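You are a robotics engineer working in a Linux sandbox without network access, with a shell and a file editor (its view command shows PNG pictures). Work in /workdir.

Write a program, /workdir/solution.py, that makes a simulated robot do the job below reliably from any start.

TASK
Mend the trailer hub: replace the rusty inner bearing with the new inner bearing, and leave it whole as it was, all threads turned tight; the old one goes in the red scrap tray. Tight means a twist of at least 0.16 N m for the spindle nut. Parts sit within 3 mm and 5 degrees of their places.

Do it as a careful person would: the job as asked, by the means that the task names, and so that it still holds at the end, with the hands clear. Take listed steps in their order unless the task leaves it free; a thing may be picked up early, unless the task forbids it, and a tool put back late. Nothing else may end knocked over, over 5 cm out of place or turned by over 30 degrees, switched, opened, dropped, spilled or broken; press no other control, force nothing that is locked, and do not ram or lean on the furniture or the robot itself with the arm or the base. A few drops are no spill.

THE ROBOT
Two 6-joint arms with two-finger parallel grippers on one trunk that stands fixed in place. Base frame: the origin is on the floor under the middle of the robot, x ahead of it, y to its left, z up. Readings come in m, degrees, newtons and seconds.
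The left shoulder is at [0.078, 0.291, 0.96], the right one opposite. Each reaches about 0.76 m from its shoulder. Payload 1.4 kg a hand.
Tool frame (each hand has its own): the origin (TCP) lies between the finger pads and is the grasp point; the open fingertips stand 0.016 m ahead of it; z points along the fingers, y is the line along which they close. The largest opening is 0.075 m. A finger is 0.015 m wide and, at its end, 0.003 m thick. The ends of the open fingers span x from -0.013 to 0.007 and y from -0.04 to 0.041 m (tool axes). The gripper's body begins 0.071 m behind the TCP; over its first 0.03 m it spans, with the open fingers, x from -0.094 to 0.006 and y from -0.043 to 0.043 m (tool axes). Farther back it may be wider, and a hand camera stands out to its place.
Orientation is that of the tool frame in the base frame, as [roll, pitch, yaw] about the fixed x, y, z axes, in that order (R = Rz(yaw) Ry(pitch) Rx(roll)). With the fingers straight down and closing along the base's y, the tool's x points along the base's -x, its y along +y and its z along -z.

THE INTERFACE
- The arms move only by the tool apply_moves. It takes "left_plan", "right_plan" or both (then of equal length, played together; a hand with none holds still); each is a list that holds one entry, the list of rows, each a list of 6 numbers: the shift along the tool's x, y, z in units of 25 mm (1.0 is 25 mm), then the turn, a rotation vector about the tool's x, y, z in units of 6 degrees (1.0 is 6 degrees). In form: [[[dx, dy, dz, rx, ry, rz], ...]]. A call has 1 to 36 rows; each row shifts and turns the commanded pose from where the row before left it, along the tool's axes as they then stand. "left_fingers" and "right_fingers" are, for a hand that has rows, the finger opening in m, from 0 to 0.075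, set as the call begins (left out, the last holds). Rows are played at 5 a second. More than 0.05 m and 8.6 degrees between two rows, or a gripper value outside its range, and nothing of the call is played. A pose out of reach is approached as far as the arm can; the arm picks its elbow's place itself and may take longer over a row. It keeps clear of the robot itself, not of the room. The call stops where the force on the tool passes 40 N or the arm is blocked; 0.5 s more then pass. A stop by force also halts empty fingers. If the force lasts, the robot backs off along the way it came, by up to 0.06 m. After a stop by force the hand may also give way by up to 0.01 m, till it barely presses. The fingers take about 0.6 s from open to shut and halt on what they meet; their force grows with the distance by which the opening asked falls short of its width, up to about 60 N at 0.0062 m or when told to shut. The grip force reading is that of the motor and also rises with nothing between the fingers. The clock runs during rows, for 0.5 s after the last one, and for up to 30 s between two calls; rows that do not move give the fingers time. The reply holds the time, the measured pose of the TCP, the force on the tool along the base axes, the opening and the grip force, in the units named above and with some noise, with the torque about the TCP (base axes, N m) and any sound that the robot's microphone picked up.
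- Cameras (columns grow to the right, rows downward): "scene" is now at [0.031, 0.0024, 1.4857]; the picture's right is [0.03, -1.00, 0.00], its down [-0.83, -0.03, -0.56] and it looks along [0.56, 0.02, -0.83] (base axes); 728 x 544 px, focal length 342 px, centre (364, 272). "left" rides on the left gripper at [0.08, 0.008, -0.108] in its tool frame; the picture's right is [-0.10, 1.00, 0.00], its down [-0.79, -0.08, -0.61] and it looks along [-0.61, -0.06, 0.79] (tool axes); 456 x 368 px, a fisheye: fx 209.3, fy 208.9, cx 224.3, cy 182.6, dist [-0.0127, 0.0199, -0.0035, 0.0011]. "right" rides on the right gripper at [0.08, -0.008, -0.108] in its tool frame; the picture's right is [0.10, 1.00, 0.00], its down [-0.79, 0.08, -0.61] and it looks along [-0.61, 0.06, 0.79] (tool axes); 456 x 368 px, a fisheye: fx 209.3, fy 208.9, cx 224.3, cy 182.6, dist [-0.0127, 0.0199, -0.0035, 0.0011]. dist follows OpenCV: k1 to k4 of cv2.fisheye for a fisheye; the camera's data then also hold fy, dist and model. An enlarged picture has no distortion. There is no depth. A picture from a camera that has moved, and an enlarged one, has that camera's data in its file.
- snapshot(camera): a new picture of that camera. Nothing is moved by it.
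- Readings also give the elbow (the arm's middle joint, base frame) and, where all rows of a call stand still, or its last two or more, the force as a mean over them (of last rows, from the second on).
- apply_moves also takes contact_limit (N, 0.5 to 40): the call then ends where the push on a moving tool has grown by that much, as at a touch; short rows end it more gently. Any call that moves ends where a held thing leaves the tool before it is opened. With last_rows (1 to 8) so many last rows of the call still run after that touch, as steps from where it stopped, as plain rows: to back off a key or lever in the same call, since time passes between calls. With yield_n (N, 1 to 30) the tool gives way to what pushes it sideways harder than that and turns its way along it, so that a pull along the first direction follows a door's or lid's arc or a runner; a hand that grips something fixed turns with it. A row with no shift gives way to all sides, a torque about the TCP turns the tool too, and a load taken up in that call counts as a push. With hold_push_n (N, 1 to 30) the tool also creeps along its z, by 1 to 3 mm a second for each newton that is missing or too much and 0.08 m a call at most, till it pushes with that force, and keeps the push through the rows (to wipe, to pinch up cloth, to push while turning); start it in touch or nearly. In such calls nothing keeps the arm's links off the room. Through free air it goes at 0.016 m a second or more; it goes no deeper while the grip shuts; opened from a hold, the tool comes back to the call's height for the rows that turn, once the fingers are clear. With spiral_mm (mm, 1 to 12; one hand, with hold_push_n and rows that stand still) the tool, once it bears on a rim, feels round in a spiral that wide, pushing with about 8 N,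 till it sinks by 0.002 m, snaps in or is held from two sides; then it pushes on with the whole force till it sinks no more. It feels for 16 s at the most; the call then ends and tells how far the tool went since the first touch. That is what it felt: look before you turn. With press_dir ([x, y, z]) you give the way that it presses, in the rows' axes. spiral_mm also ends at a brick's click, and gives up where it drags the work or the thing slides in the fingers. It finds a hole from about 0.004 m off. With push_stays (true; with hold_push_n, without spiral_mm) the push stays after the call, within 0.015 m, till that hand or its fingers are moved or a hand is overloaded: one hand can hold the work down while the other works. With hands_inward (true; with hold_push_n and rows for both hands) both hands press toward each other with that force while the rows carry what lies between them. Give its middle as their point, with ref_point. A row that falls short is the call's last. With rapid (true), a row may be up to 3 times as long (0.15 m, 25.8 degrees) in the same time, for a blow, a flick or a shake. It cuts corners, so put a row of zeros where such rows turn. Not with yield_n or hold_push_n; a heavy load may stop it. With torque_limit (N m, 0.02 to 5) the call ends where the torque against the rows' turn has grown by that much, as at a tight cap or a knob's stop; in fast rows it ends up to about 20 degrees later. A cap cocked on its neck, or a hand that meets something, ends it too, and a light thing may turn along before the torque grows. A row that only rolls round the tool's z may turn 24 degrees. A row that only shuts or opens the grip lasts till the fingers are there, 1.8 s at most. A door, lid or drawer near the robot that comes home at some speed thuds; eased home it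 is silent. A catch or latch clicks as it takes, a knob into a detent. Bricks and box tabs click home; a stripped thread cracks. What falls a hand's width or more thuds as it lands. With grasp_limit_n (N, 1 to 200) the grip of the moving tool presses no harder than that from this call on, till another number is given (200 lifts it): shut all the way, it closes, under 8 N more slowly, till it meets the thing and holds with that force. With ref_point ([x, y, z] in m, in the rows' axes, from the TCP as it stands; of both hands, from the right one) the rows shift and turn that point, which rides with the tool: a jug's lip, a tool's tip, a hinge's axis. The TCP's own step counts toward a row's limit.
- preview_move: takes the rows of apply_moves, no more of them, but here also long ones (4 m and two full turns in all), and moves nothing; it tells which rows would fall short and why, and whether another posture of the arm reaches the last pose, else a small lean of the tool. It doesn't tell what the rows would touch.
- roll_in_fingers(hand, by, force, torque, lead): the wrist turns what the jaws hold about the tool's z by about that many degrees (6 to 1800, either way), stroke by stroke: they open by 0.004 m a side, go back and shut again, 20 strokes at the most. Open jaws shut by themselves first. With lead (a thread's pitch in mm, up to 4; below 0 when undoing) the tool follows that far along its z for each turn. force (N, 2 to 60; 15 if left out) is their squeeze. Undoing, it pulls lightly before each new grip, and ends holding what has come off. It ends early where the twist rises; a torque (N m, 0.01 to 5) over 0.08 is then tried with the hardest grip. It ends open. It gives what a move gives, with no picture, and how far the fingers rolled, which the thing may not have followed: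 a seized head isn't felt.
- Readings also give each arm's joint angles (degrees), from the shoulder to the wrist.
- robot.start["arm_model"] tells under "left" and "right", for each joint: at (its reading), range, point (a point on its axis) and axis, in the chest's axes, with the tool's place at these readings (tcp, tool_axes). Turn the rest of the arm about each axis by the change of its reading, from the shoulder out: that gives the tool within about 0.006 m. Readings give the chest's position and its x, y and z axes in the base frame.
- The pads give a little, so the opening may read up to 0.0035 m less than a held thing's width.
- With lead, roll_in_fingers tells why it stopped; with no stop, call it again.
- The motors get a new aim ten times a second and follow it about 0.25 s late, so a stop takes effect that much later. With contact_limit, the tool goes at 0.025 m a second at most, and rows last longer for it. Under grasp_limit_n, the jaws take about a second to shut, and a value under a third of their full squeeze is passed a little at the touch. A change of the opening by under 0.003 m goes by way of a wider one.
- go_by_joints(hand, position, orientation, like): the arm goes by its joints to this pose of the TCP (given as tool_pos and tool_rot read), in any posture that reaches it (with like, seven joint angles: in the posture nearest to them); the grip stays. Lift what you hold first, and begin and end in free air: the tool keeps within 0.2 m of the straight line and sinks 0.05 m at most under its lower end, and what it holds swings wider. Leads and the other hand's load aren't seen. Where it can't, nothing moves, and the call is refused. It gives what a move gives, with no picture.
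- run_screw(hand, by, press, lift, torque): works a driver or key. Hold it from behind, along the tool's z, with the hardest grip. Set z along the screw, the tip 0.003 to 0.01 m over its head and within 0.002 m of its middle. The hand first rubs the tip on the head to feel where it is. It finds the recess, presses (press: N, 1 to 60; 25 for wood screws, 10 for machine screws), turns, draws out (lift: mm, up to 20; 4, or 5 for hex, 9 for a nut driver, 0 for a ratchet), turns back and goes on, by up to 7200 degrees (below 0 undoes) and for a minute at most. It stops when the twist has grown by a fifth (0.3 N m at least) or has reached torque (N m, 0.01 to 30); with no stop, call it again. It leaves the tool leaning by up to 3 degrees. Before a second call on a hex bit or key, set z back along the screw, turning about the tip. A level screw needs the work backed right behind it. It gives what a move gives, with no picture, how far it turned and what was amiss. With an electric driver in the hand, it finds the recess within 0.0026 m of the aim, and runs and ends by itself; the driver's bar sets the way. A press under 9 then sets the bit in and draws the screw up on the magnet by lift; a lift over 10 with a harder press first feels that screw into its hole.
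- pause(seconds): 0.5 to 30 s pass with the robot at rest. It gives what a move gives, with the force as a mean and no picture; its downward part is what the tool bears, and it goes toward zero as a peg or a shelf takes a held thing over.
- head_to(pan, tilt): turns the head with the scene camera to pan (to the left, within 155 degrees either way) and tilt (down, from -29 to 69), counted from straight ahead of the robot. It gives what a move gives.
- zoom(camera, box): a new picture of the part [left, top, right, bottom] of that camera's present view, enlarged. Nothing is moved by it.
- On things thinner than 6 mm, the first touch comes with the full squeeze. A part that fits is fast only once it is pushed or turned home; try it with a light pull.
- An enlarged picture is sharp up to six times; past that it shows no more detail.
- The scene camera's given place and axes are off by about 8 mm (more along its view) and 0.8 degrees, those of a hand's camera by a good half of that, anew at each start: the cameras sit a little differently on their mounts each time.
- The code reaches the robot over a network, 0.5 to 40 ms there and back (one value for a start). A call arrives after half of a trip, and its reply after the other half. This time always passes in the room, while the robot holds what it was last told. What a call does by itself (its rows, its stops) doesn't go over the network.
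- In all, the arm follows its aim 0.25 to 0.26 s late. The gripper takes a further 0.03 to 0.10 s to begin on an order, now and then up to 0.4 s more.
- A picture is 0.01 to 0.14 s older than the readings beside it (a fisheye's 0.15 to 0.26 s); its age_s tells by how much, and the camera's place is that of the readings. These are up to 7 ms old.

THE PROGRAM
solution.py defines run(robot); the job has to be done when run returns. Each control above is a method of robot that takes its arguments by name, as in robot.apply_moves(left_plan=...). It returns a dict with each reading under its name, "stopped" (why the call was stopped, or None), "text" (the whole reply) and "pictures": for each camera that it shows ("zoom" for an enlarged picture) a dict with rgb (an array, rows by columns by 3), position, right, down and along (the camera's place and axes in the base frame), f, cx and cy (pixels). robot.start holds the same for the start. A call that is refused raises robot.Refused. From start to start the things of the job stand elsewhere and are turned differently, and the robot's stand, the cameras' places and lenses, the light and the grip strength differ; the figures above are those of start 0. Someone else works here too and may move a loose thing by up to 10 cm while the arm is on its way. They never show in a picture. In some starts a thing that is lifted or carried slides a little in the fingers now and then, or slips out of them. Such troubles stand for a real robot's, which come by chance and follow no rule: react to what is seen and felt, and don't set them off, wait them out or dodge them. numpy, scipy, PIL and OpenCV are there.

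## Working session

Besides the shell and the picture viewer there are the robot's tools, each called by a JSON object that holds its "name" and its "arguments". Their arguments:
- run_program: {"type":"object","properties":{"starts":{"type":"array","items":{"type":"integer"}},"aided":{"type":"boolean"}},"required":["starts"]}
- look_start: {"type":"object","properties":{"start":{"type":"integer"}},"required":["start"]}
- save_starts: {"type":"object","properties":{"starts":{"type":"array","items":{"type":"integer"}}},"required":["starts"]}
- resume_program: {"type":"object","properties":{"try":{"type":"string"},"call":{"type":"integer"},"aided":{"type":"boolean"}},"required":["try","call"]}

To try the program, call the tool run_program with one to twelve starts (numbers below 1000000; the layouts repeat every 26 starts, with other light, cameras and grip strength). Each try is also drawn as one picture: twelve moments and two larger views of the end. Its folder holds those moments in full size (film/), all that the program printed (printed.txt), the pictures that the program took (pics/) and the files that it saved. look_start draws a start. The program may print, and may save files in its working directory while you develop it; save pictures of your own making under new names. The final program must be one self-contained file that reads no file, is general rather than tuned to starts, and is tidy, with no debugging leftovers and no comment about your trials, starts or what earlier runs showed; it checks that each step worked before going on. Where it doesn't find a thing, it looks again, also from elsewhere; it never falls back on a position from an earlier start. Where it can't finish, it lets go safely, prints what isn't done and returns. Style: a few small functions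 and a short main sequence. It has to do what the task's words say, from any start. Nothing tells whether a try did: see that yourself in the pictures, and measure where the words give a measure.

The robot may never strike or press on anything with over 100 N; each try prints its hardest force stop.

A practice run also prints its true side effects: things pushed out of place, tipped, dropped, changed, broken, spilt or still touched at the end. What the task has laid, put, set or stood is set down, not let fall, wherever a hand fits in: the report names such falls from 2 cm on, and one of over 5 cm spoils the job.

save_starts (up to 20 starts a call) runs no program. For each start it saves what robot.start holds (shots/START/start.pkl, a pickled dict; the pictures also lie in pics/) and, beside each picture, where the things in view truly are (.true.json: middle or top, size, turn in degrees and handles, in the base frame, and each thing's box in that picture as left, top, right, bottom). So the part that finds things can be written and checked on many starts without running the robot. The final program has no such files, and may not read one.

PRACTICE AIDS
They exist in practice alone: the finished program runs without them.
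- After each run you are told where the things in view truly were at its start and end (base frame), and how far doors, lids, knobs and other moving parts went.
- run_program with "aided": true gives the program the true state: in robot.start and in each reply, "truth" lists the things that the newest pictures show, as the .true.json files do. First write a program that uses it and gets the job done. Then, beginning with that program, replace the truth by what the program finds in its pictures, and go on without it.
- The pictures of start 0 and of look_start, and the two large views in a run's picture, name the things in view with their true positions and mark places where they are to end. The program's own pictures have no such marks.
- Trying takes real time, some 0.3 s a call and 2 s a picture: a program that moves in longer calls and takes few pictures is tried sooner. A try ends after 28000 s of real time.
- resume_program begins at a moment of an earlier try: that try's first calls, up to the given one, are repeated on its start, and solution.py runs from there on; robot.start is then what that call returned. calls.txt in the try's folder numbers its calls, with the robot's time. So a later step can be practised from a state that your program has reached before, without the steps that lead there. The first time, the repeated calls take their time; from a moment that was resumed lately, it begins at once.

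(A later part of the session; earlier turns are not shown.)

```bash
cd /workdir && wc -l src/*.py && ls dev runs | head -120
```

```text
  198 src/a_vision.py
  109 src/b_locate.py
   69 src/c_parts.py
  176 src/d_arm.py
  322 src/e_job.py
  213 src/f_main.py
 1087 total
dev:
bias.py
brief.sh
collect_tail.py
drop_tail.py
drops.py
ev.sh
exp1.py
exp10.py
exp11.py
exp12.py
exp13.py
exp2.py
exp3.py
exp4.py
exp5.py
exp6.py
exp7.py
exp8.py
exp9.py
fit0.py
hooks.py
inject_tail.py
kin.py
lib0.py
mk.sh
mkresume.py
mont.py
off.py
prof.py
rec.py
src_v1
src_v2
src_v3
tune.py
vis.py

runs:
001_start0
004_start0
005_start0
005_start1
005_start5
006_start0
007_start1
008_start1
009_start1
010_start0
011_start0
012_start0
013_start0
014_start6
015_start6
016_start6
017_start6
018_start6
019_start6
020_start16
020_start6
021_start6
022_start16
022_start3
023_start3
024_start3
025_start3
026_start27
026_start31
026_start34
026_start45
027_start3
028_start31
028_start34
028_start52
028_start54
028_start56
028_start59
028_start61
028_start63
029_start54
029_start63
030_start54
030_start63
031_start54
031_start63
031_start70
031_start72
032_start63
032_start78
032_start79
032_start80
032_start81
032_start82
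032_start83
032_start84
032_start85
032_start86
033_start10
033_start11
033_start12
033_start2
033_start4
033_start7
033_start8
033_start9
034_start13
034_start14
034_start15
034_start17
034_start18
034_start79
034_start81
034_start83
035_start81
036_start13
036_start14
036_start15
036_start17
036_start79
036_start83
037_start19
```

```bash
cd /workdir && cat src/a_vision.py src/b_locate.py src/c_parts.py
```

```text
"""Replace the inner bearing of the trailer hub.

Places are in the job frame: its origin is on the spindle's axis at the top of the board, its axes
run along the board's edges (x away from the robot, y to the left, z up). A pose is (position, rotation).
"""
from contextlib import suppress
from functools import partial

import cv2
import numpy as np
from scipy.spatial.transform import Rotation

UP = np.array([0., 0., 1.])
LEVEL = np.eye(3)


# ---------------------------------------------------------------- geometry

def vec(*values):
    return np.array(values, float)


def rot(turn):
    return Rotation.from_rotvec(turn).as_matrix()


def rotvec(R):
    return Rotation.from_matrix(R).as_rotvec()


def about_z(degrees):
    return rot(UP * np.radians(degrees))


def heading(direction):
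    return np.degrees(np.arctan2(direction[1], direction[0]))


def angle(a, b):
    return np.degrees(np.arccos(np.clip(a @ b / np.linalg.norm(a) / np.linalg.norm(b), -1, 1)))


def wrap(degrees, period):
    return (degrees + period / 2) % period - period / 2


def compose(a, b):
    return a[0] + a[1] @ b[0], a[1] @ b[1]


def inverse(pose):
    return -pose[0] @ pose[1], pose[1].T


def nudged(pose, change):
    return pose[0] + change[:3], rot(change[3:]) @ pose[1]


def grid(*axes):
    return np.stack(np.meshgrid(*axes, indexing='ij'), -1).reshape(-1, len(axes))


def span(reach, step):
    n = int(np.ceil(reach / step))
    return step * np.arange(-n, n + 1)


def ring(radius, z, middle=(0, 0), n=60):
    """Edge elements (pairs of close points) of a level circle."""
    a = np.linspace(0, 2 * np.pi, n, endpoint=False)[:, None] + [0, .01]
    return np.stack([middle[0] + radius * np.cos(a), middle[1] + radius * np.sin(a), z + 0 * a], -1)


def line(a, b, n):
    """Edge elements of a straight edge."""
    t = (np.arange(n)[:, None] + [.5, .51]) / n
    return a + t[..., None] * (b - a)


# ---------------------------------------------------------------- pictures

class View:
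    """A picture with its camera's pose."""

    def __init__(self, data, pose, zoom=None):
        self.data, self.pose, self.zoom, self.fields = data, pose, zoom, {}
        logs = np.log(data['rgb'].astype(np.float32) + 6)
        self.colour = np.dstack([logs[..., 0] - logs[..., 1], logs[..., 2] - logs[..., 1], logs[..., 1]])

    def close_up(self, point, radius):
        """A new, enlarged picture of what lies within radius of a point."""
        half = np.clip(radius / self.pixel_size(point), 38, 150)
        middle = np.clip(self.pixels(point), half, vec(*self.colour.shape[1::-1]) - half)
        return View(self.zoom(box=[int(v) for v in (*(middle - half), *(middle + half))])['pictures']['zoom'], self.pose)

    def pixels(self, points, pose=None):
        position, axes = pose or self.pose
        x, y, z = np.moveaxis((points - position) @ axes, -1, 0)
        d = self.data
        if d.get('model') == 'fisheye':
            r = np.maximum(np.hypot(x, y), 1e-9)
            a = np.arctan2(r, z)
            scale = a * np.polyval([*d['dist'][::-1], 1], a * a) / r
        else:
            scale = 1 / np.maximum(z, 1e-3)
        return np.stack([d['cx'] + d['f'] * scale * x, d['cy'] + d.get('fy', d['f']) * scale * y], -1)

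    def rays(self, pixels):
        """Lines of sight through pixels of an undistorted picture."""
        flat = (pixels - vec(self.data['cx'], self.data['cy'])) / self.data['f']
        return np.c_[flat, np.ones(len(flat))] @ self.pose[1].T

    def on_level(self, pixels, z):
        rays = self.rays(pixels)
        return self.pose[0] + rays * (z - self.pose[0][2]) / rays[:, 2:]

    def pixel_size(self, point):
        return np.linalg.norm(point - self.pose[0]) / self.data['f']

    def edges(self, elements):
        """Pixel and unit normal of each edge element."""
        ends = self.pixels(elements)
        along = ends[..., 1, :] - ends[..., 0, :]
        along /= np.linalg.norm(along, axis=-1, keepdims=True) + 1e-12
        return ends[..., 0, :], along[..., ::-1] * [1, -1]

    def contrast(self):
        return cv2.GaussianBlur(self.colour, (0, 0), 1.1) * np.float32([1.5, 1.5, 1])

    def edge_field(self, blur):
        """Direction of the picture's edges as doubled-angle vectors, nearly unit long on any clear edge."""
        if not self.fields:
            gx, gy = (cv2.Sobel(self.contrast(), -1, *order) / 8 for order in ((1, 0), (0, 1)))
            xx, yy, xy = (gx * gx).sum(2), (gy * gy).sum(2), (gx * gy).sum(2)
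            self.fields[0] = np.dstack([xx - yy, 2 * xy]) / (xx + yy + .025 ** 2)[..., None]
        if blur not in self.fields:
            self.fields[blur] = cv2.GaussianBlur(self.fields[0], (0, 0), blur)
        return self.fields[blur]

    def match(self, elements, blur=0):
        """How well the picture shows these edges, from about 0 to 1."""
        at, n = self.edges(elements)
        field = sample(self.edge_field(blur), at)
        return (field[..., 0] * (n[..., 0] ** 2 - n[..., 1] ** 2) + field[..., 1] * 2 * n[..., 0] * n[..., 1]).mean(-1)


def snapshot(robot, camera):
    data = robot.snapshot(camera=camera)['pictures'][camera]
    return View(data, camera_pose(data), partial(robot.zoom, camera=camera))


def camera_pose(data):
    return vec(*data['position']), Rotation.from_matrix(np.array([data['right'], data['down'], data['along']]).T).as_matrix()


def sample(image, pixels):
    flat = (pixels.reshape(-1, 1, 2) - .5).astype(np.float32)
    parts = [cv2.remap(image, flat[i:i + 30000], None, cv2.INTER_LINEAR) for i in range(0, len(flat), 30000)]
    return np.concatenate(parts).reshape(pixels.shape[:-1] + image.shape[2:])


def peak_offsets(strength, rank, offsets):
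    """Per row, the offset at which rank is greatest, refined on the top of strength."""
    rows, best = np.arange(len(rank)), np.clip(rank.argmax(1), 1, len(offsets) - 2)
    a, b, c = (strength[rows, best + k] for k in (-1, 0, 1))
    return offsets[best] + (offsets[1] - offsets[0]) * np.clip((a - c) / np.minimum(2 * (a - 2 * b + c), -1e-9), -1, 1)


def adjust(misses, change, spread, reach):
    """The small change that makes misses(change), in pixels, least; outliers fade and spread is the prior."""
    for i in range(6):
        miss = misses(change)
        slope = np.array([(misses(change + 1e-5 * e) - miss) / 1e-5 for e in np.eye(len(change))])
        weight = 1 / (1 + (miss / max(.4, reach / 3 / (1 + i))) ** 2)
        change = change - np.linalg.solve((slope * weight) @ slope.T + np.diag(1 / spread ** 2),
                                          (slope * weight) @ miss + change / spread ** 2)
    return change


def fit(view, elements, pose, spread, reaches=(4, 2)):
    """Refine the pose of a thing with these edges."""
    change = np.zeros(6)
    for reach in reaches:
        at, n = view.edges(placed(elements, nudged(pose, change)))
        offsets = span(reach + 1, .5)
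        across = sample(view.contrast(), at[:, None] + offsets[:, None] * n[:, None])
        strength = np.linalg.norm(across[:, 2:] - across[:, :-2], axis=2)
        tops = np.pad((strength[:, 1:-1] >= strength[:, 2:]) & (strength[:, 1:-1] > strength[:, :-2]), [(0, 0), (1, 1)])
        rank = tops * (strength > .012) * np.sqrt(strength) / (1 + (offsets[1:-1] / reach) ** 2)
        found = (at + peak_offsets(strength, rank, offsets[1:-1])[:, None] * n)[rank.max(1) > 0]
        points, n = elements[rank.max(1) > 0, 0], n[rank.max(1) > 0]
        change = adjust(lambda c: ((view.pixels(placed(points, nudged(pose, c))) - found) * n).sum(1),
                        change, spread, reach)
    return nudged(pose, change)


def placed(points, pose):
    return pose[0] + points @ pose[1].T


# ---------------------------------------------------------------- where the camera is

WOOD, BLUE, GREEN, WHITE, RED = range(5)
PLATE_HALF, PLATE_TOP = .075, .0145
BOARD_MIDDLE, BOARD_HALF, TABLE = vec(-.035, 0), vec(.165, .4), -.009
BENCH_HEIGHT, TRAY_FLOOR, TRAY_RIM = .75, .004, .025
# Middle, half sizes, foot, top, fillet, colour inside and outside, spacing of the probes.
LANDMARKS = [(vec(0, 0), vec(PLATE_HALF, PLATE_HALF), 0, PLATE_TOP, .0022, BLUE, WOOD, .003),
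             (vec(-.0643, 0), vec(.0069, .0352), PLATE_TOP, PLATE_TOP, 0, WHITE, BLUE, .002),
             (BOARD_MIDDLE, BOARD_HALF, TABLE, 0, .0015, WOOD, GREEN, .008)]


def colour_classes(view):
    """Masks of the job's colours, judged against the wood so that light and colour cast drop out."""
    colour = cv2.GaussianBlur(view.colour, (0, 0), .6)
    red, blue, light = np.moveaxis(colour, -1, 0)
    woody = (red > .02) & (red < .4) & (blue < -.2) & (light > 4.1)
    red, blue, light = np.moveaxis(colour - (np.median(colour[woody], 0) if woody.any() else 0), -1, 0)
    return np.dstack([(abs(red) < .13) & (abs(blue) < .2) & (light > -1),
                      (red < -.35) & (blue > .65),
                      (red < -.28) & (blue < .5) & (light > -1.4),
                      (red > -.3) & (red < 0) & (blue > .15) & (light > -.2),
                      (red > .55) & (blue > -.1)]).astype(np.float32)


def outline(middle, half, foot, top, fillet, step, eye):
    """Edge elements round a rounded slab as seen from eye, and which of them lie on its foot."""
    elements, low = [], []
    for turn in (0, 90, 180, 270):
        out, along = about_z(turn)[:, 0], about_z(turn)[:, 1]
        reach, length = half @ abs(out[:2]), half @ abs(along[:2]) - fillet - step / 2
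        centre = vec(*middle, 0) + out * (reach - fillet)
        facing = (eye - centre) @ out > fillet and foot < top
        centre[2] = foot + fillet if facing else top - fillet
        bulge = np.cross(along, centre - eye)
        centre += fillet * bulge / np.linalg.norm(bulge) * np.sign(bulge @ out)
        elements.append(line(centre - along * length, centre + along * length, int(2 * length / step)))
        low += [facing] * len(elements[-1])
    return np.vstack(elements), np.array(low)


def landmark_points(view, classes, reach):
    """Points of the landmarks' outlines, with the pixels at which the picture shows them and their normals."""
    image = cv2.GaussianBlur(view.data['rgb'].astype(np.float32), (0, 0), .6)
    offsets, found = span(reach + 4, .5), []
    k = np.arange(8, len(offsets) - 8)
    for *slab, inner, outer, step in LANDMARKS:
        elements, low = outline(*slab, step, view.pose[0])
        at, n = view.edges(elements)
        n = -n
        probes = at[:, None] + offsets[:, None] * n[:, None]
        inside, outside, across = sample(classes[..., inner], probes), sample(classes[..., outer], probes), sample(image, probes)
        step_colour = across[:, k + 4] - across[:, k - 4]
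        strength = ((across[:, k + 1] - across[:, k - 1]) * step_colour).sum(2) / (np.linalg.norm(step_colour, axis=2) + 1e-6)
        rank = strength * (sum(inside[:, k - j] for j in range(3, 8)) > 3) * (sum(outside[:, k + j] for j in range(3, 8)) > 3)
        sight = elements[:, 0] - view.pose[0]
        good = (rank.max(1) > 4) & (sight @ view.pose[1][:, 2] > .2 * np.linalg.norm(sight, axis=1))
        trust = np.where(low & (inner == BLUE), .2, 1)[:, None]
        pixels = at + peak_offsets(strength, rank, offsets[k])[:, None] * n
        found.append((elements[good, 0], pixels[good], (n * trust)[good]))
    return found


def locate(view, spread, reaches):
    """Correct the view's pose by the outlines of board, blue plate and label; returns how many points fit."""
    classes, guess, change = colour_classes(view), view.pose, np.zeros(6)
    for reach in reaches:
        points, pixels, normals = (np.vstack(column) for column in zip(*landmark_points(view, classes, reach)))

        def misses(c):
            return ((view.pixels(points, nudged(guess, c)) - pixels) * normals).sum(1)

        change = adjust(misses, change, spread, reach)
        view.pose = nudged(guess, change)
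    return (abs(misses(change)) < .7).sum()


def from_above(view, xs, ys, z):
    """The picture's colour classes laid out on a level grid."""
    return sample(colour_classes(view), view.pixels(grid(xs, ys, [z]))).reshape(len(xs), len(ys), -1)


def find_board(view):
    """Where the job frame's origin roughly is, in the frame that the view's pose is given in."""
    step = .005
    xs, ys = np.arange(.05, 1, step), np.arange(-.7, .9, step)
    spots = grid(span(.24, step), span(.44, step)).reshape(len(span(.24, step)), -1, 2)
    board = (abs(spots - BOARD_MIDDLE) < BOARD_HALF).all(2)
    plate = (abs(spots) < PLATE_HALF).all(2)
    pattern = np.dstack([1. * board - plate - ~board, 4. * plate, 1. * ~board - board]).astype(np.float32)
    score = cv2.matchTemplate(from_above(view, xs, ys, BENCH_HEIGHT)[..., :3].copy(), pattern, cv2.TM_CCORR)
    i, j = np.unravel_index(score.argmax(), score.shape)
    return vec(xs[i + len(spots) // 2], ys[j + spots.shape[1] // 2], BENCH_HEIGHT)


def find_tray(view):
    """The middle of the scrap tray, or None unless about all of it shows."""
    step = .002
    xs, ys = np.arange(-.32, .25, step), np.arange(-.55, .5, step)
    red = (from_above(view, xs, ys, TRAY_RIM / 2)[..., RED] > .5).astype(np.uint8)
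    contours = cv2.findContours(cv2.morphologyEx(red, cv2.MORPH_CLOSE, np.ones((3, 3))), cv2.RETR_EXTERNAL, cv2.CHAIN_APPROX_NONE)[0]
    if not contours:
        return None
    (j, i), size, _ = cv2.minAreaRect(max(contours, key=cv2.contourArea))
    if min(size) * step < .09 or max(size) * step < .12:
        return None
    return vec(xs[0] + i * step, ys[0] + j * step, TRAY_FLOOR)


# ---------------------------------------------------------------- the parts

class Part:
    """A part, described from the middle of its top face; pose is where that was last seen."""

    def __init__(self, name, width, height, seat, depth, rings, marks=(), symmetry=0, posts=(), snaps=False):
        self.name, self.width, self.height, self.snaps = name, width, height, snaps
        self.seat = seat  # height of the top face when the part is set on the spindle
        self.depth = depth  # of the fingertips below the top face when it is held
        self.rings, self.edges, self.symmetry = np.vstack(rings), np.vstack([*rings, *marks]), symmetry
        self.posts = np.array([[0, 0, 0, width / 2], *posts])  # upright cylinders (x, y, top, radius) that it fills
        self.radius = self.posts[:, 3].max()
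        self.opening = min(.075, width + .018)
        self.pose, self.missed = (UP * seat, LEVEL), []


def turned(edges, degrees):
    return [edges @ about_z(a).T for a in degrees]


def near_arc(radius, z):
    edges = ring(radius, z)
    return edges[edges[:, 0, 0] < -.57 * radius]


def make_parts():
    cone = [ring(.0195, 0), ring(.0145, 0), near_arc(.0222, -.0125)]
    corners = turned(line(vec(.0173, 0, -.002), vec(.0173, 0, -.011), 5), (120, 180, 240))
    feet = turned(line(vec(-.006, .015, -.013), vec(.006, .015, -.013), 5), (60, 120))
    studs = .036 * grid([-1, 1], [-1, 1])
    return dict(
        cap=Part('dust cap', .055, .053, .12, .022, [ring(.02585, 0, n=90)], snaps=True),
        lock=Part('nut lock', .027, .012, .116, .0095, [ring(.0131, 0), near_arc(.01346, -.012)], snaps=True),
        nut=Part('spindle nut', .03, .013, .11, .0095, [ring(.0099, 0), ring(.01525, 0)], corners + feet, 60, [[0, 0, 0, .0175]]),
        washer=Part('washer', .038, .004, .09, .003, [ring(.0191, -.0006), ring(.01015, -.0006)]),
        outer=Part('outer bearing', .041, .019, .086, .0075, [ring(.0208, 0), ring(.0121, 0), near_arc(.0208, -.01)]),
        hub=Part('hub', .055, .053, .076, .016, [ring(.0215, 0), ring(.066, -.019)], [ring(.0045, .013, at, 12) for at in studs], 90,
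                 [[0, 0, -.019, .066], *([*at, .013, .005] for at in studs)]),
        old=Part('rusty bearing', .045, .018, .05, .0175, cone),
        new=Part('new bearing', .045, .018, .05, .0175, cone))


def best_change(view, edges, pose, changes, blur, doubt=0):
    """Of many changes of a pose, the one that the picture bears out best."""
    scores = []
    for some in np.array_split(changes, len(changes) // 2000 + 1):
        turns = rot(some[:, 3:]) @ pose[1]
        scores.append(view.match((pose[0] + some[:, :3])[:, None, None] + np.einsum('kij,nej->knei', turns, edges), blur))
    far = ((changes / (abs(changes).max(0) + 1e-9)) ** 2).sum(1)
    return nudged(pose, changes[(np.concatenate(scores) * (1 - doubt * far)).argmax()])


def seek(view, part, pose, reach, lean=0, spin=False):
    """Search round a pose for the part, by reach along each axis and lean degrees about its y; returns pose and match."""
    pixel = view.pixel_size(pose[0])
    step = max(.001, 2 * pixel)
    for fineness in (1, 3):
        changes = grid(*(span(r, step / fineness) for r in reach), [0], span(np.radians(lean), np.radians(4 / fineness)), [0])
        changes = np.c_[changes[:, :3] @ pose[1].T, changes[:, 3:] @ pose[1].T]
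        edges = part.rings if spin else part.edges
        pose = best_change(view, edges[::3 - fineness // 2], pose, changes, max(1, round(.7 * step / fineness / pixel)), .15 * (lean > 4))
        reach, lean = vec(step, step, step), min(lean, 4)
    if spin and part.symmetry:
        turns = np.radians(span(part.symmetry / 2, 1.5))[:, None] * pose[1][:, 2]
        pose = best_change(view, part.edges, pose, np.c_[0 * turns, turns], 2)
    pose = fit(view, part.edges, pose, vec(.005, .005, .003, .03, .03, .05 if part.symmetry else 1e-4))
    return pose, view.match(placed(part.edges, pose))
```

```bash
cd /workdir && cat src/d_arm.py src/e_job.py
```

```text
# ---------------------------------------------------------------- the arm

SHOULDERS = {'left': vec(.078, .291), 'right': vec(.078, -.291)}
CORNER = vec(.0065, 0, .016)  # the lowest point of leaning fingers, in the tool frame
AHEAD = .0035  # a held part's axis lies this far beyond that corner
SPINDLE_TOP = .112
STILL = [0.] * 6


class Trouble(Exception):
    """Something that a step cannot put right by itself."""


class Again(Trouble):
    """A part has to be taken anew."""


class Astray(Again):
    """A part is not where it should be."""


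class Slipped(Astray):
    """A part has left the fingers."""


def tool_axes(lean):
    """Fingers down, leaning away from the hand camera."""
    return rot(vec(0, -np.radians(lean), 0)) @ np.diag([-1., 1, -1])


def grasp(depth, lean):
    """Pose of a held part in the tool frame."""
    axes = tool_axes(lean)
    return inverse((vec(-AHEAD, 0, -depth) - axes @ CORNER, axes))


def raised(pose, by):
    return pose[0] + UP * by, pose[1]


def at_height(pose, z):
    return raised(pose, z - pose[0][2])


def between(a, b, share):
    return a[0] + share * (b[0] - a[0]), a[1] @ rot(share * rotvec(a[1].T @ b[1]))


def rows_between(a, b, step, turn):
    spin = rotvec(a[1].T @ b[1])
    n = int(max(1, np.ceil(np.linalg.norm(b[0] - a[0]) / step), np.ceil(np.degrees(np.linalg.norm(spin)) / turn)))
    return [[*(b[0] - a[0]) @ a[1] @ rot(spin * i / n) / n / .025, *np.degrees(spin) / n / 6] for i in range(n)]


class Arm:
    """One arm. Its goals are poses of what it holds, or is about to hold; its camera corrects its readings."""

    def __init__(self, robot, side):
        self.robot, self.side = robot, side
        self.note(robot.start)
        self.command = self.read
        self.eye = compose(inverse(self.read), camera_pose(robot.start['pictures'][side]))
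        self.offset, self.skew = np.zeros(3), LEVEL
        self.hold, self.taken, self.part, self.calibrated = grasp(0, 15), None, None, False

    def note(self, reply):
        self.reply, self.width = reply, reply[self.side + '_width']
        self.read = (vec(*reply[self.side + '_tool_pos']),
                     Rotation.from_euler('xyz', reply[self.side + '_tool_rot'], degrees=True).as_matrix())

    @property
    def tool(self):
        return self.read[0] + self.offset, self.skew @ self.read[1]

    @property
    def pose(self):
        return compose(self.tool, self.hold)

    def order_for(self, pose):
        """The command that brings the held part to a pose, allowing for how the tool now trails its command."""
        position, axes = compose(pose, inverse(self.hold))
        return position - self.offset + self.command[0] - self.read[0], self.command[1] @ self.read[1].T @ self.skew.T @ axes

    def rows_through(self, orders, step, turn=8):
        return [row for a, b in zip([self.command, *orders], orders) for row in rows_between(a, b, step, turn)]

    def reaches(self, poses):
        """Whether the arm gets to these poses with some reach to spare."""
        orders = [self.order_for(pose) for pose in poses]
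        spare = [about_z(heading(position[:2] - SHOULDERS[self.side])) @ vec(.01, 0, .005) for position, _ in orders]
        rows = self.rows_through([(position + more, axes) for (position, axes), more in zip(orders, spare)], 1, 180)
        return f'{self.side} hand would fall short' not in self.robot.preview_move(**{self.side + '_plan': [rows]})

    def lean_to_reach(self, depth, ways, least=14):
        """Lean the fingers little more than it takes to reach all the poses that a function lists; False if no lean does."""
        for lean in range(least, 35, 3):
            self.hold = grasp(depth, lean)
            if all(self.reaches(poses) for poses in ways()):
                self.hold = grasp(depth, lean + 3)
                return True
        return False

    def play(self, rows, fingers=None, **limits):
        """Play rows from the present command; returns why the call was stopped, if it was."""
        if fingers is not None:
            limits[self.side + '_fingers'] = fingers
        stopped = None
        for first in range(0, len(rows), 36):
            self.note(self.robot.apply_moves(**{self.side + '_plan': [rows[first:first + 36]]}, **limits))
            stopped = self.reply['stopped'] or ('out of reach' if 'out of reach' in self.reply['text'] else None)
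            if stopped:
                self.command = self.read
                break
        if self.part and (self.width < self.part.width - .006 or 'left the tool' in (stopped or '')):
            part, self.part = self.part, None
            part.pose = self.pose
            raise Slipped(f'the {part.name} slipped from the fingers')
        if stopped and 'torque_limit' not in limits:
            raise Again(f'{self.side} arm: {stopped}')
        return stopped

    def follow(self, orders, step=.03, rest=1, **how):
        rows = self.rows_through(orders, step) + [STILL] * rest
        self.command = orders[-1]
        return self.play(rows, **how)

    def go(self, *poses, **how):
        return self.follow([self.order_for(pose) for pose in poses], **how)

    def correct(self, goal):
        """A small step toward a goal; the joints overshoot such steps."""
        self.follow([self.order_for(between(self.pose, goal, .6))], rest=0)

    def fingers(self, opening, **how):
        self.play([STILL], fingers=opening, **how)

    def look(self, first=False):
        """Take a picture, and correct the readings by where it shows the camera to be."""
        self.view = snapshot(self.robot, self.side)
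        self.view.pose = compose(self.tool, self.eye)
        spread, reaches = ((.02, .1), (40, 20, 10, 5, 2)) if first else ((.003, .012), (12, 5, 2))
        if locate(self.view, np.repeat(spread, 3), reaches) < 40:
            self.view.pose = compose(self.tool, self.eye)
            return False
        position, axes = compose(self.view.pose, inverse(self.eye))
        self.offset, self.skew = position - self.read[0], axes @ self.read[1].T
        return True

    def fingertip_ray(self, tip):
        """The line of sight, in the tool frame, to the foremost point of a finger."""
        view = self.view.close_up(placed(tip, self.tool), .01)
        light = cv2.GaussianBlur(view.data['rgb'].max(2), (0, 0), 1)
        grey = abs(cv2.GaussianBlur(view.colour[..., :2], (0, 0), 2)).max(2) < .35
        labels = cv2.connectedComponents((grey & (light < np.percentile(light, [3, 60]).mean() + 5)).astype(np.uint8))[1]
        finger = np.bincount(labels[-3], labels[-3] > 0).argmax()
        rays = view.rays(np.argwhere(labels == finger)[:, ::-1] + .5) @ self.tool[1]
        points = rays * (tip[0] - self.eye[0][0]) / rays[:, :1]
        front = points[:, 2].max()
        ray = vec(points[0, 0], points[points[:, 2] > front - .0004, 1].mean(), front)
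        return ray / np.linalg.norm(ray)

    def calibrate(self):
        """Find how the camera sits on the hand, from the open fingertips seen against bare wood."""
        tips = np.array([CORNER + vec(0, side * (self.width / 2 + .0019), 0) for side in (-1, 1)])
        rays = np.array([self.fingertip_ray(tip) for tip in tips])

        def misses(change):
            sights = tips - self.eye[0] - change[:3]
            return 2000 * (rays @ rot(change[3:]).T - sights / np.linalg.norm(sights, axis=1)[:, None]).ravel()

        change = adjust(misses, np.zeros(6), np.repeat([.005, .006], 3), 1e4)
        if np.linalg.norm(change[:3]) < .02 and abs(misses(change)).max() < 5:
            self.eye = nudged(self.eye, change)
            self.calibrated = self.look(first=True)


# ---------------------------------------------------------------- finding a way

HOMES = {'left': vec(.26, .47, 1.), 'right': vec(.3, -.38, 1.)}
# Balls (x, y, z, radius) in the tool frame round the gripper's body, the camera and its line of sight.
BODY = np.array([[-.055, 0, -.115, .045], [-.01, 0, -.115, .045], [.08, 0, -.108, .03], [.05, 0, -.06, .008], [.028, 0, -.025, .008]])
MARGIN = .01


def on_spindle(pose):
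    return np.linalg.norm(pose[0][:2]) < .012


def upright(pose):
    return pose[0], about_z(heading(pose[1][:, 0]))


def bearing_to(arm, point):
    """The hand's heading in which the arm reaches a point best."""
    return heading(point[:2] - arm.offset[:2] - SHOULDERS[arm.side])


def facing(part, pose, yaw):
    """The same place of a part, with its x axis as near a heading as its symmetry allows."""
    turn = yaw - heading(pose[1][:, 0])
    if part.symmetry:
        turn -= wrap(turn, part.symmetry)
    return pose[0], pose[1] @ about_z(turn)


def headroom(arm, pose, obstacles, opening, load=None, margin=MARGIN):
    """By how much a pose must be raised for hand and load to pass over the obstacles (x, y, top, radius)."""
    fingers = [[x, side * (opening / 2 + y), z, radius] for side in (-1, 1)
               for x, y, z, radius in ((0, .002, .008, .009), (-.012, .002, -.03, .018))]
    balls = np.vstack([BODY, fingers])
    posts = np.c_[placed(balls[:, :3], compose(pose, inverse(arm.hold))) - balls[:, 3:] * UP, balls[:, 3]]
    if load:
        posts = np.vstack([posts, [*pose[0] - UP * load.height, load.radius]])
    apart = np.linalg.norm(posts[:, None, :2] - obstacles[:, :2], axis=2) - posts[:, 3:] - obstacles[:, 3]
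    return max(0, ((obstacles[:, 2] + margin - posts[:, 2:3]) * (apart < margin)).max())


def route(arm, start, goal, obstacles, opening, load=None):
    """Poses that lead from start up, over the obstacles and down again to just above the goal."""
    steps = int(np.ceil(np.linalg.norm((goal[0] - start[0])[:2]) / .03 + 1e-6))
    poses = [between(start, goal, i / steps) for i in range(steps + 1)]
    if load:
        poses = [at_height(pose, min(start[0][2], goal[0][2])) for pose in poses]
    need = vec(*(pose[0][2] + headroom(arm, pose, obstacles, opening, load) for pose in poses))
    need[0], need[-1] = max(need[0], start[0][2]), max(need[-1], goal[0][2])
    need = np.max([need, np.r_[need[1:], 0], np.r_[0, need[:-1]]], 0)
    heights = np.minimum(np.maximum.accumulate(need), np.maximum.accumulate(need[::-1])[::-1])
    return [at_height(pose, z) for pose, z in zip(poses, heights)] + [raised(goal, headroom(arm, goal, obstacles, opening, load))]


def travel(bench, arm, goal, opening=None):
    """Bring the hand to just above a goal; the fingers take a new opening once they have risen clear."""
    poses = route(arm, arm.pose, goal, bench.obstacles(arm.part), max(arm.width, opening or 0), arm.part)
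    if opening:
        arm.go(poses.pop(0), rest=0)
    arm.go(*poses, step=.045, fingers=opening)


def free_heading(bench, arm, part, pose):
    """A pose of the part, turned so that the hand has room to hold it there."""
    options = [facing(part, pose, bearing_to(arm, pose[0]) + turn) for turn in (0, 20, -20, 40, -40, 60, -60, 80, -80)]
    if on_spindle(pose):
        return options[0]
    return min(options, key=lambda option: round(headroom(arm, option, bench.obstacles(part)[2:], part.opening, margin=.002), 3))


def choose_grasp(bench, arm, part, goal):
    """Choose how to hold the part on its way to the goal; returns the goal as held, or None if out of reach."""
    def ends():
        return [free_heading(bench, arm, part, pose) for pose in (part.pose, goal)]

    def ways():
        pick, place = ends()
        yield [*route(arm, arm.pose, pick, bench.obstacles(), part.opening)[1:], pick]
        yield [*route(arm, pick, place, bench.obstacles(part), part.width, part), place]

    if not arm.lean_to_reach(part.depth, ways):
        return None
    part.pose, place = ends()
    return place


# ---------------------------------------------------------------- taking and putting

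def sight(arm, part, reach, spin=False):
    """Look for a part within reach of where it was last seen, and note its pose."""
    arm.look()
    view = arm.view.close_up(part.pose[0], 1.15 * part.radius + reach)
    pose, score = seek(view, part, part.pose, vec(reach, reach, .002 if on_spindle(part.pose) else reach), spin=spin)
    if score > .3:
        part.pose = pose
    return score > .3


def feel(arm):
    """See how the held part lies in the fingers; False if it has tipped too far to be set right by the hand."""
    arm.look()
    view = arm.view.close_up(arm.pose[0], 1.15 * arm.part.radius + .008)
    pose, score = seek(view, arm.part, arm.pose, vec(.008, 0, .008), lean=20)
    position, axes = compose(inverse(arm.tool), pose) if score > .4 else arm.hold
    straight = angle(axes[:, 2], arm.taken[:, 2]) < 8
    arm.hold = position, axes if straight else arm.taken
    return straight


def near(arm, goal, tolerance):
    return (abs((goal[0] - arm.pose[0]) @ goal[1]) < tolerance).all() and angle(goal[1][:, 2], arm.pose[1][:, 2]) < 1.5


def take(bench, arm, part):
    def see(reach, spin=False):
        if not sight(arm, part, reach, spin):
            raise Astray(f'the {part.name} is not where it was')

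    travel(bench, arm, part.pose, part.opening)
    see(.015, spin=part.symmetry == 60)
    for _ in range(4):
        arm.go(raised(upright(part.pose), min(part.depth + .002, .012)))
        see(.004)
        arm.go(upright(part.pose), step=.01)
        for _ in range(4):
            see(.003)
            if near(arm, upright(part.pose), vec(.002, .0025, .001)):
                break
            arm.correct(upright(part.pose))
        arm.fingers(part.width - .008, grasp_limit_n=55)
        if -.002 < arm.width - part.width < .001:
            arm.part, arm.taken, part.missed = part, arm.hold[1], []
            return
        arm.hold = arm.hold[0] + arm.hold[1] @ UP * .0012 * np.sign(part.width - arm.width), arm.hold[1]
        arm.fingers(part.opening)
    raise Astray(f'no grip on the {part.name}')


def lift(arm):
    """Raise the held part, if it is on the spindle till it is clear of it."""
    part, pose = arm.part, upright(arm.pose)
    if on_spindle(pose):
        pose = UP * pose[0][2], pose[1]
    arm.go(raised(pose, .012), step=.004)
    if on_spindle(pose):
        arm.go(at_height(pose, SPINDLE_TOP + MARGIN + part.height), step=.02)
    feel(arm)


def settle(arm, goal, tolerance):
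    """Line the held part up with a goal; returns whether it lies straight in the fingers."""
    for _ in range(5):
        straight = feel(arm)
        if near(arm, goal, vec(tolerance, tolerance, .005)):
            break
        arm.correct(goal)
    return straight


def lower(arm, goal, slack):
    """Go straight down till the held part is at the goal or bears on something; returns whether it is within slack of it."""
    order, start, way = arm.command, arm.read[0][2], arm.pose[0][2] - goal[0][2]
    snaps, snapped = arm.part.snaps and on_spindle(goal), False
    depth, sunk, push = 0, 0, .003
    while depth < way + push and depth - sunk < push + .003 and not snapped:
        depth = min(depth + .006, way + push)
        arm.follow([raised(order, -depth)], rest=0)
        sunk, snapped = start - arm.read[0][2], 'snap' in str(arm.reply.get('heard'))
        if snaps and way - sunk < .004:
            push = .016
    feel(arm)
    there = snapped if snaps else arm.pose[0][2] < goal[0][2] + slack
    arm.follow([raised(order, (-.001 if there else .008) - sunk)], step=.005, rest=0)
    return there


def release(arm):
    part, arm.part = arm.part, None
    part.pose = upright(arm.pose)
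    arm.fingers(part.opening)
    if not sight(arm, part, .005):
        raise Astray(f'the {part.name} did not stay where it was put')


def put_down(bench, arm, goal):
    """Bring the held part to the goal and let go; False, still holding it, if it does not go there."""
    exact = on_spindle(goal)
    lift(arm)
    travel(bench, arm, goal)
    for _ in range(3 if exact else 1):
        if not settle(arm, at_height(goal, arm.pose[0][2]), .0007 if exact else .005) and exact:
            break
        if lower(arm, goal, .0025 if exact else .009):
            release(arm)
            return True
    if not exact:
        bench.unknown.append([*goal[0][:2], arm.pose[0][2] - arm.part.height, arm.part.radius])
    return False


def set_aside(bench, arm):
    for _ in range(3):
        spot = bench.free_spot(arm.part, arm.pose[0][:2] - vec(.1, 0))
        if put_down(bench, arm, free_heading(bench, arm, arm.part, (spot, LEVEL))):
            return
    raise Trouble(f'there is no room for the {arm.part.name}')


def carry(bench, side, part, goal):
    """Take a part and put it down so that its top face is at the goal; False if this arm cannot reach both."""
    arm = bench.use(side)
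    goal = choose_grasp(bench, arm, part, (goal, LEVEL))
    if goal:
        take(bench, arm, part)
        if not put_down(bench, arm, goal):
            raise Again(f'the {part.name} did not go to its place')
    return bool(goal)


# ---------------------------------------------------------------- the nut

NUT_TIGHT = .104  # height of its top face


class Wrench:
    """The hand swinging round the spindle. How it misses its orders changes with its heading, and is measured first."""

    def __init__(self, bench, nut, way):
        arm = self.arm = bench.use('left')
        yaws = bearing_to(arm, nut.pose[0]) + way * np.linspace(-60, 60, 5)
        poses = [(UP * (SPINDLE_TOP + nut.depth + .003), about_z(yaw)) for yaw in yaws]
        if not arm.lean_to_reach(nut.depth, lambda: [poses], least=22):
            raise Trouble('the spindle nut is out of reach')
        misses = []
        travel(bench, arm, poses[0], nut.opening)
        arm.look()
        for pose in poses:
            arm.go(pose)
            arm.look()
            misses.append([*arm.tool[0] - arm.command[0], *rotvec(arm.tool[1] @ arm.command[1].T)])
        self.miss, self.begin, self.end, self.yaw = np.polyfit(yaws, misses, 2), yaws[0], yaws[-1], yaws[-1]
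        self.nut = nut
        if not self.see_nut(yaws[2]):
            raise Trouble('the spindle nut is not on the spindle')
        first = self.begin + way * (way * (heading(nut.pose[1][:, 0]) - self.begin) % 60)
        self.swing(first, .02)
        self.swing(first)
        self.trail = arm.command[0] - arm.read[0]

    def order(self, yaw, rise):
        position, axes = compose((UP * (NUT_TIGHT + rise), about_z(yaw)), inverse(self.arm.hold))
        miss = np.polyval(self.miss, yaw)
        return position - miss[:3], rot(-miss[3:]) @ axes

    def swing(self, to, rise=0, **how):
        yaws = np.linspace(self.yaw, to, int(abs(to - self.yaw) / 7.6) + 2)[1:]
        stopped = self.arm.follow([self.order(yaw, rise) for yaw in yaws], step=.01, **how)
        self.yaw = to
        if stopped:
            self.yaw = min(yaws, key=lambda yaw: np.linalg.norm(rotvec(self.order(yaw, rise)[1].T @ self.arm.read[1])))
            self.arm.command = self.order(self.yaw, rise)[0], self.arm.read[1]
        return stopped

    def see_nut(self, yaw):
        self.swing(self.yaw, .022)
        self.swing(yaw, .022)
        self.nut.pose = self.nut.pose[0], about_z(yaw)
        return sight(self.arm, self.nut, .004, spin=True)

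    def grip(self):
        self.arm.fingers(.022, grasp_limit_n=25)
        if not .028 < self.arm.width < .036:
            raise Trouble('no grip on the spindle nut')

    def let_go(self):
        self.arm.fingers(self.nut.opening)

    def go_back(self):
        self.let_go()
        self.swing(self.begin)
        position, axes = self.arm.command
        self.arm.command = (position + self.arm.read[0] + self.trail) / 2, axes


def unscrew(bench, nut):
    """Turn the nut up its thread till it follows a light pull, and leave it lying there."""
    nut.pose = UP * NUT_TIGHT, LEVEL
    wrench = Wrench(bench, nut, 1)
    for stroke in range(20):
        wrench.grip()
        wrench.swing(wrench.end, .002)
        if stroke >= 11:
            height = wrench.arm.pose[0][2]
            wrench.swing(wrench.end, .009)
            free = wrench.arm.pose[0][2] - height > .004
            wrench.swing(wrench.end)
            if free:
                wrench.let_go()
                nut.pose = UP * nut.seat, about_z(wrench.end)
                return
        wrench.go_back()
    raise Trouble('the spindle nut does not come off')


def tighten(bench, nut):
    """Screw the nut down till it twice stops the hand at the same place, with about double the twist asked for."""
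    wrench = Wrench(bench, nut, -1)
    for _ in range(24):
        wrench.grip()
        stops = [np.inf]
        while wrench.swing(wrench.end, -.003, torque_limit=.3):
            stops.append(wrench.yaw)
            if stops[-2] - stops[-1] < 12:
                wrench.let_go()
                nut.pose = UP * NUT_TIGHT, LEVEL
                if not wrench.see_nut(wrench.end + 60) or nut.pose[0][2] > NUT_TIGHT + .003:
                    raise Trouble('the spindle nut jams before it is down')
                return
        wrench.go_back()
    raise Trouble('the spindle nut does not get tight')
```

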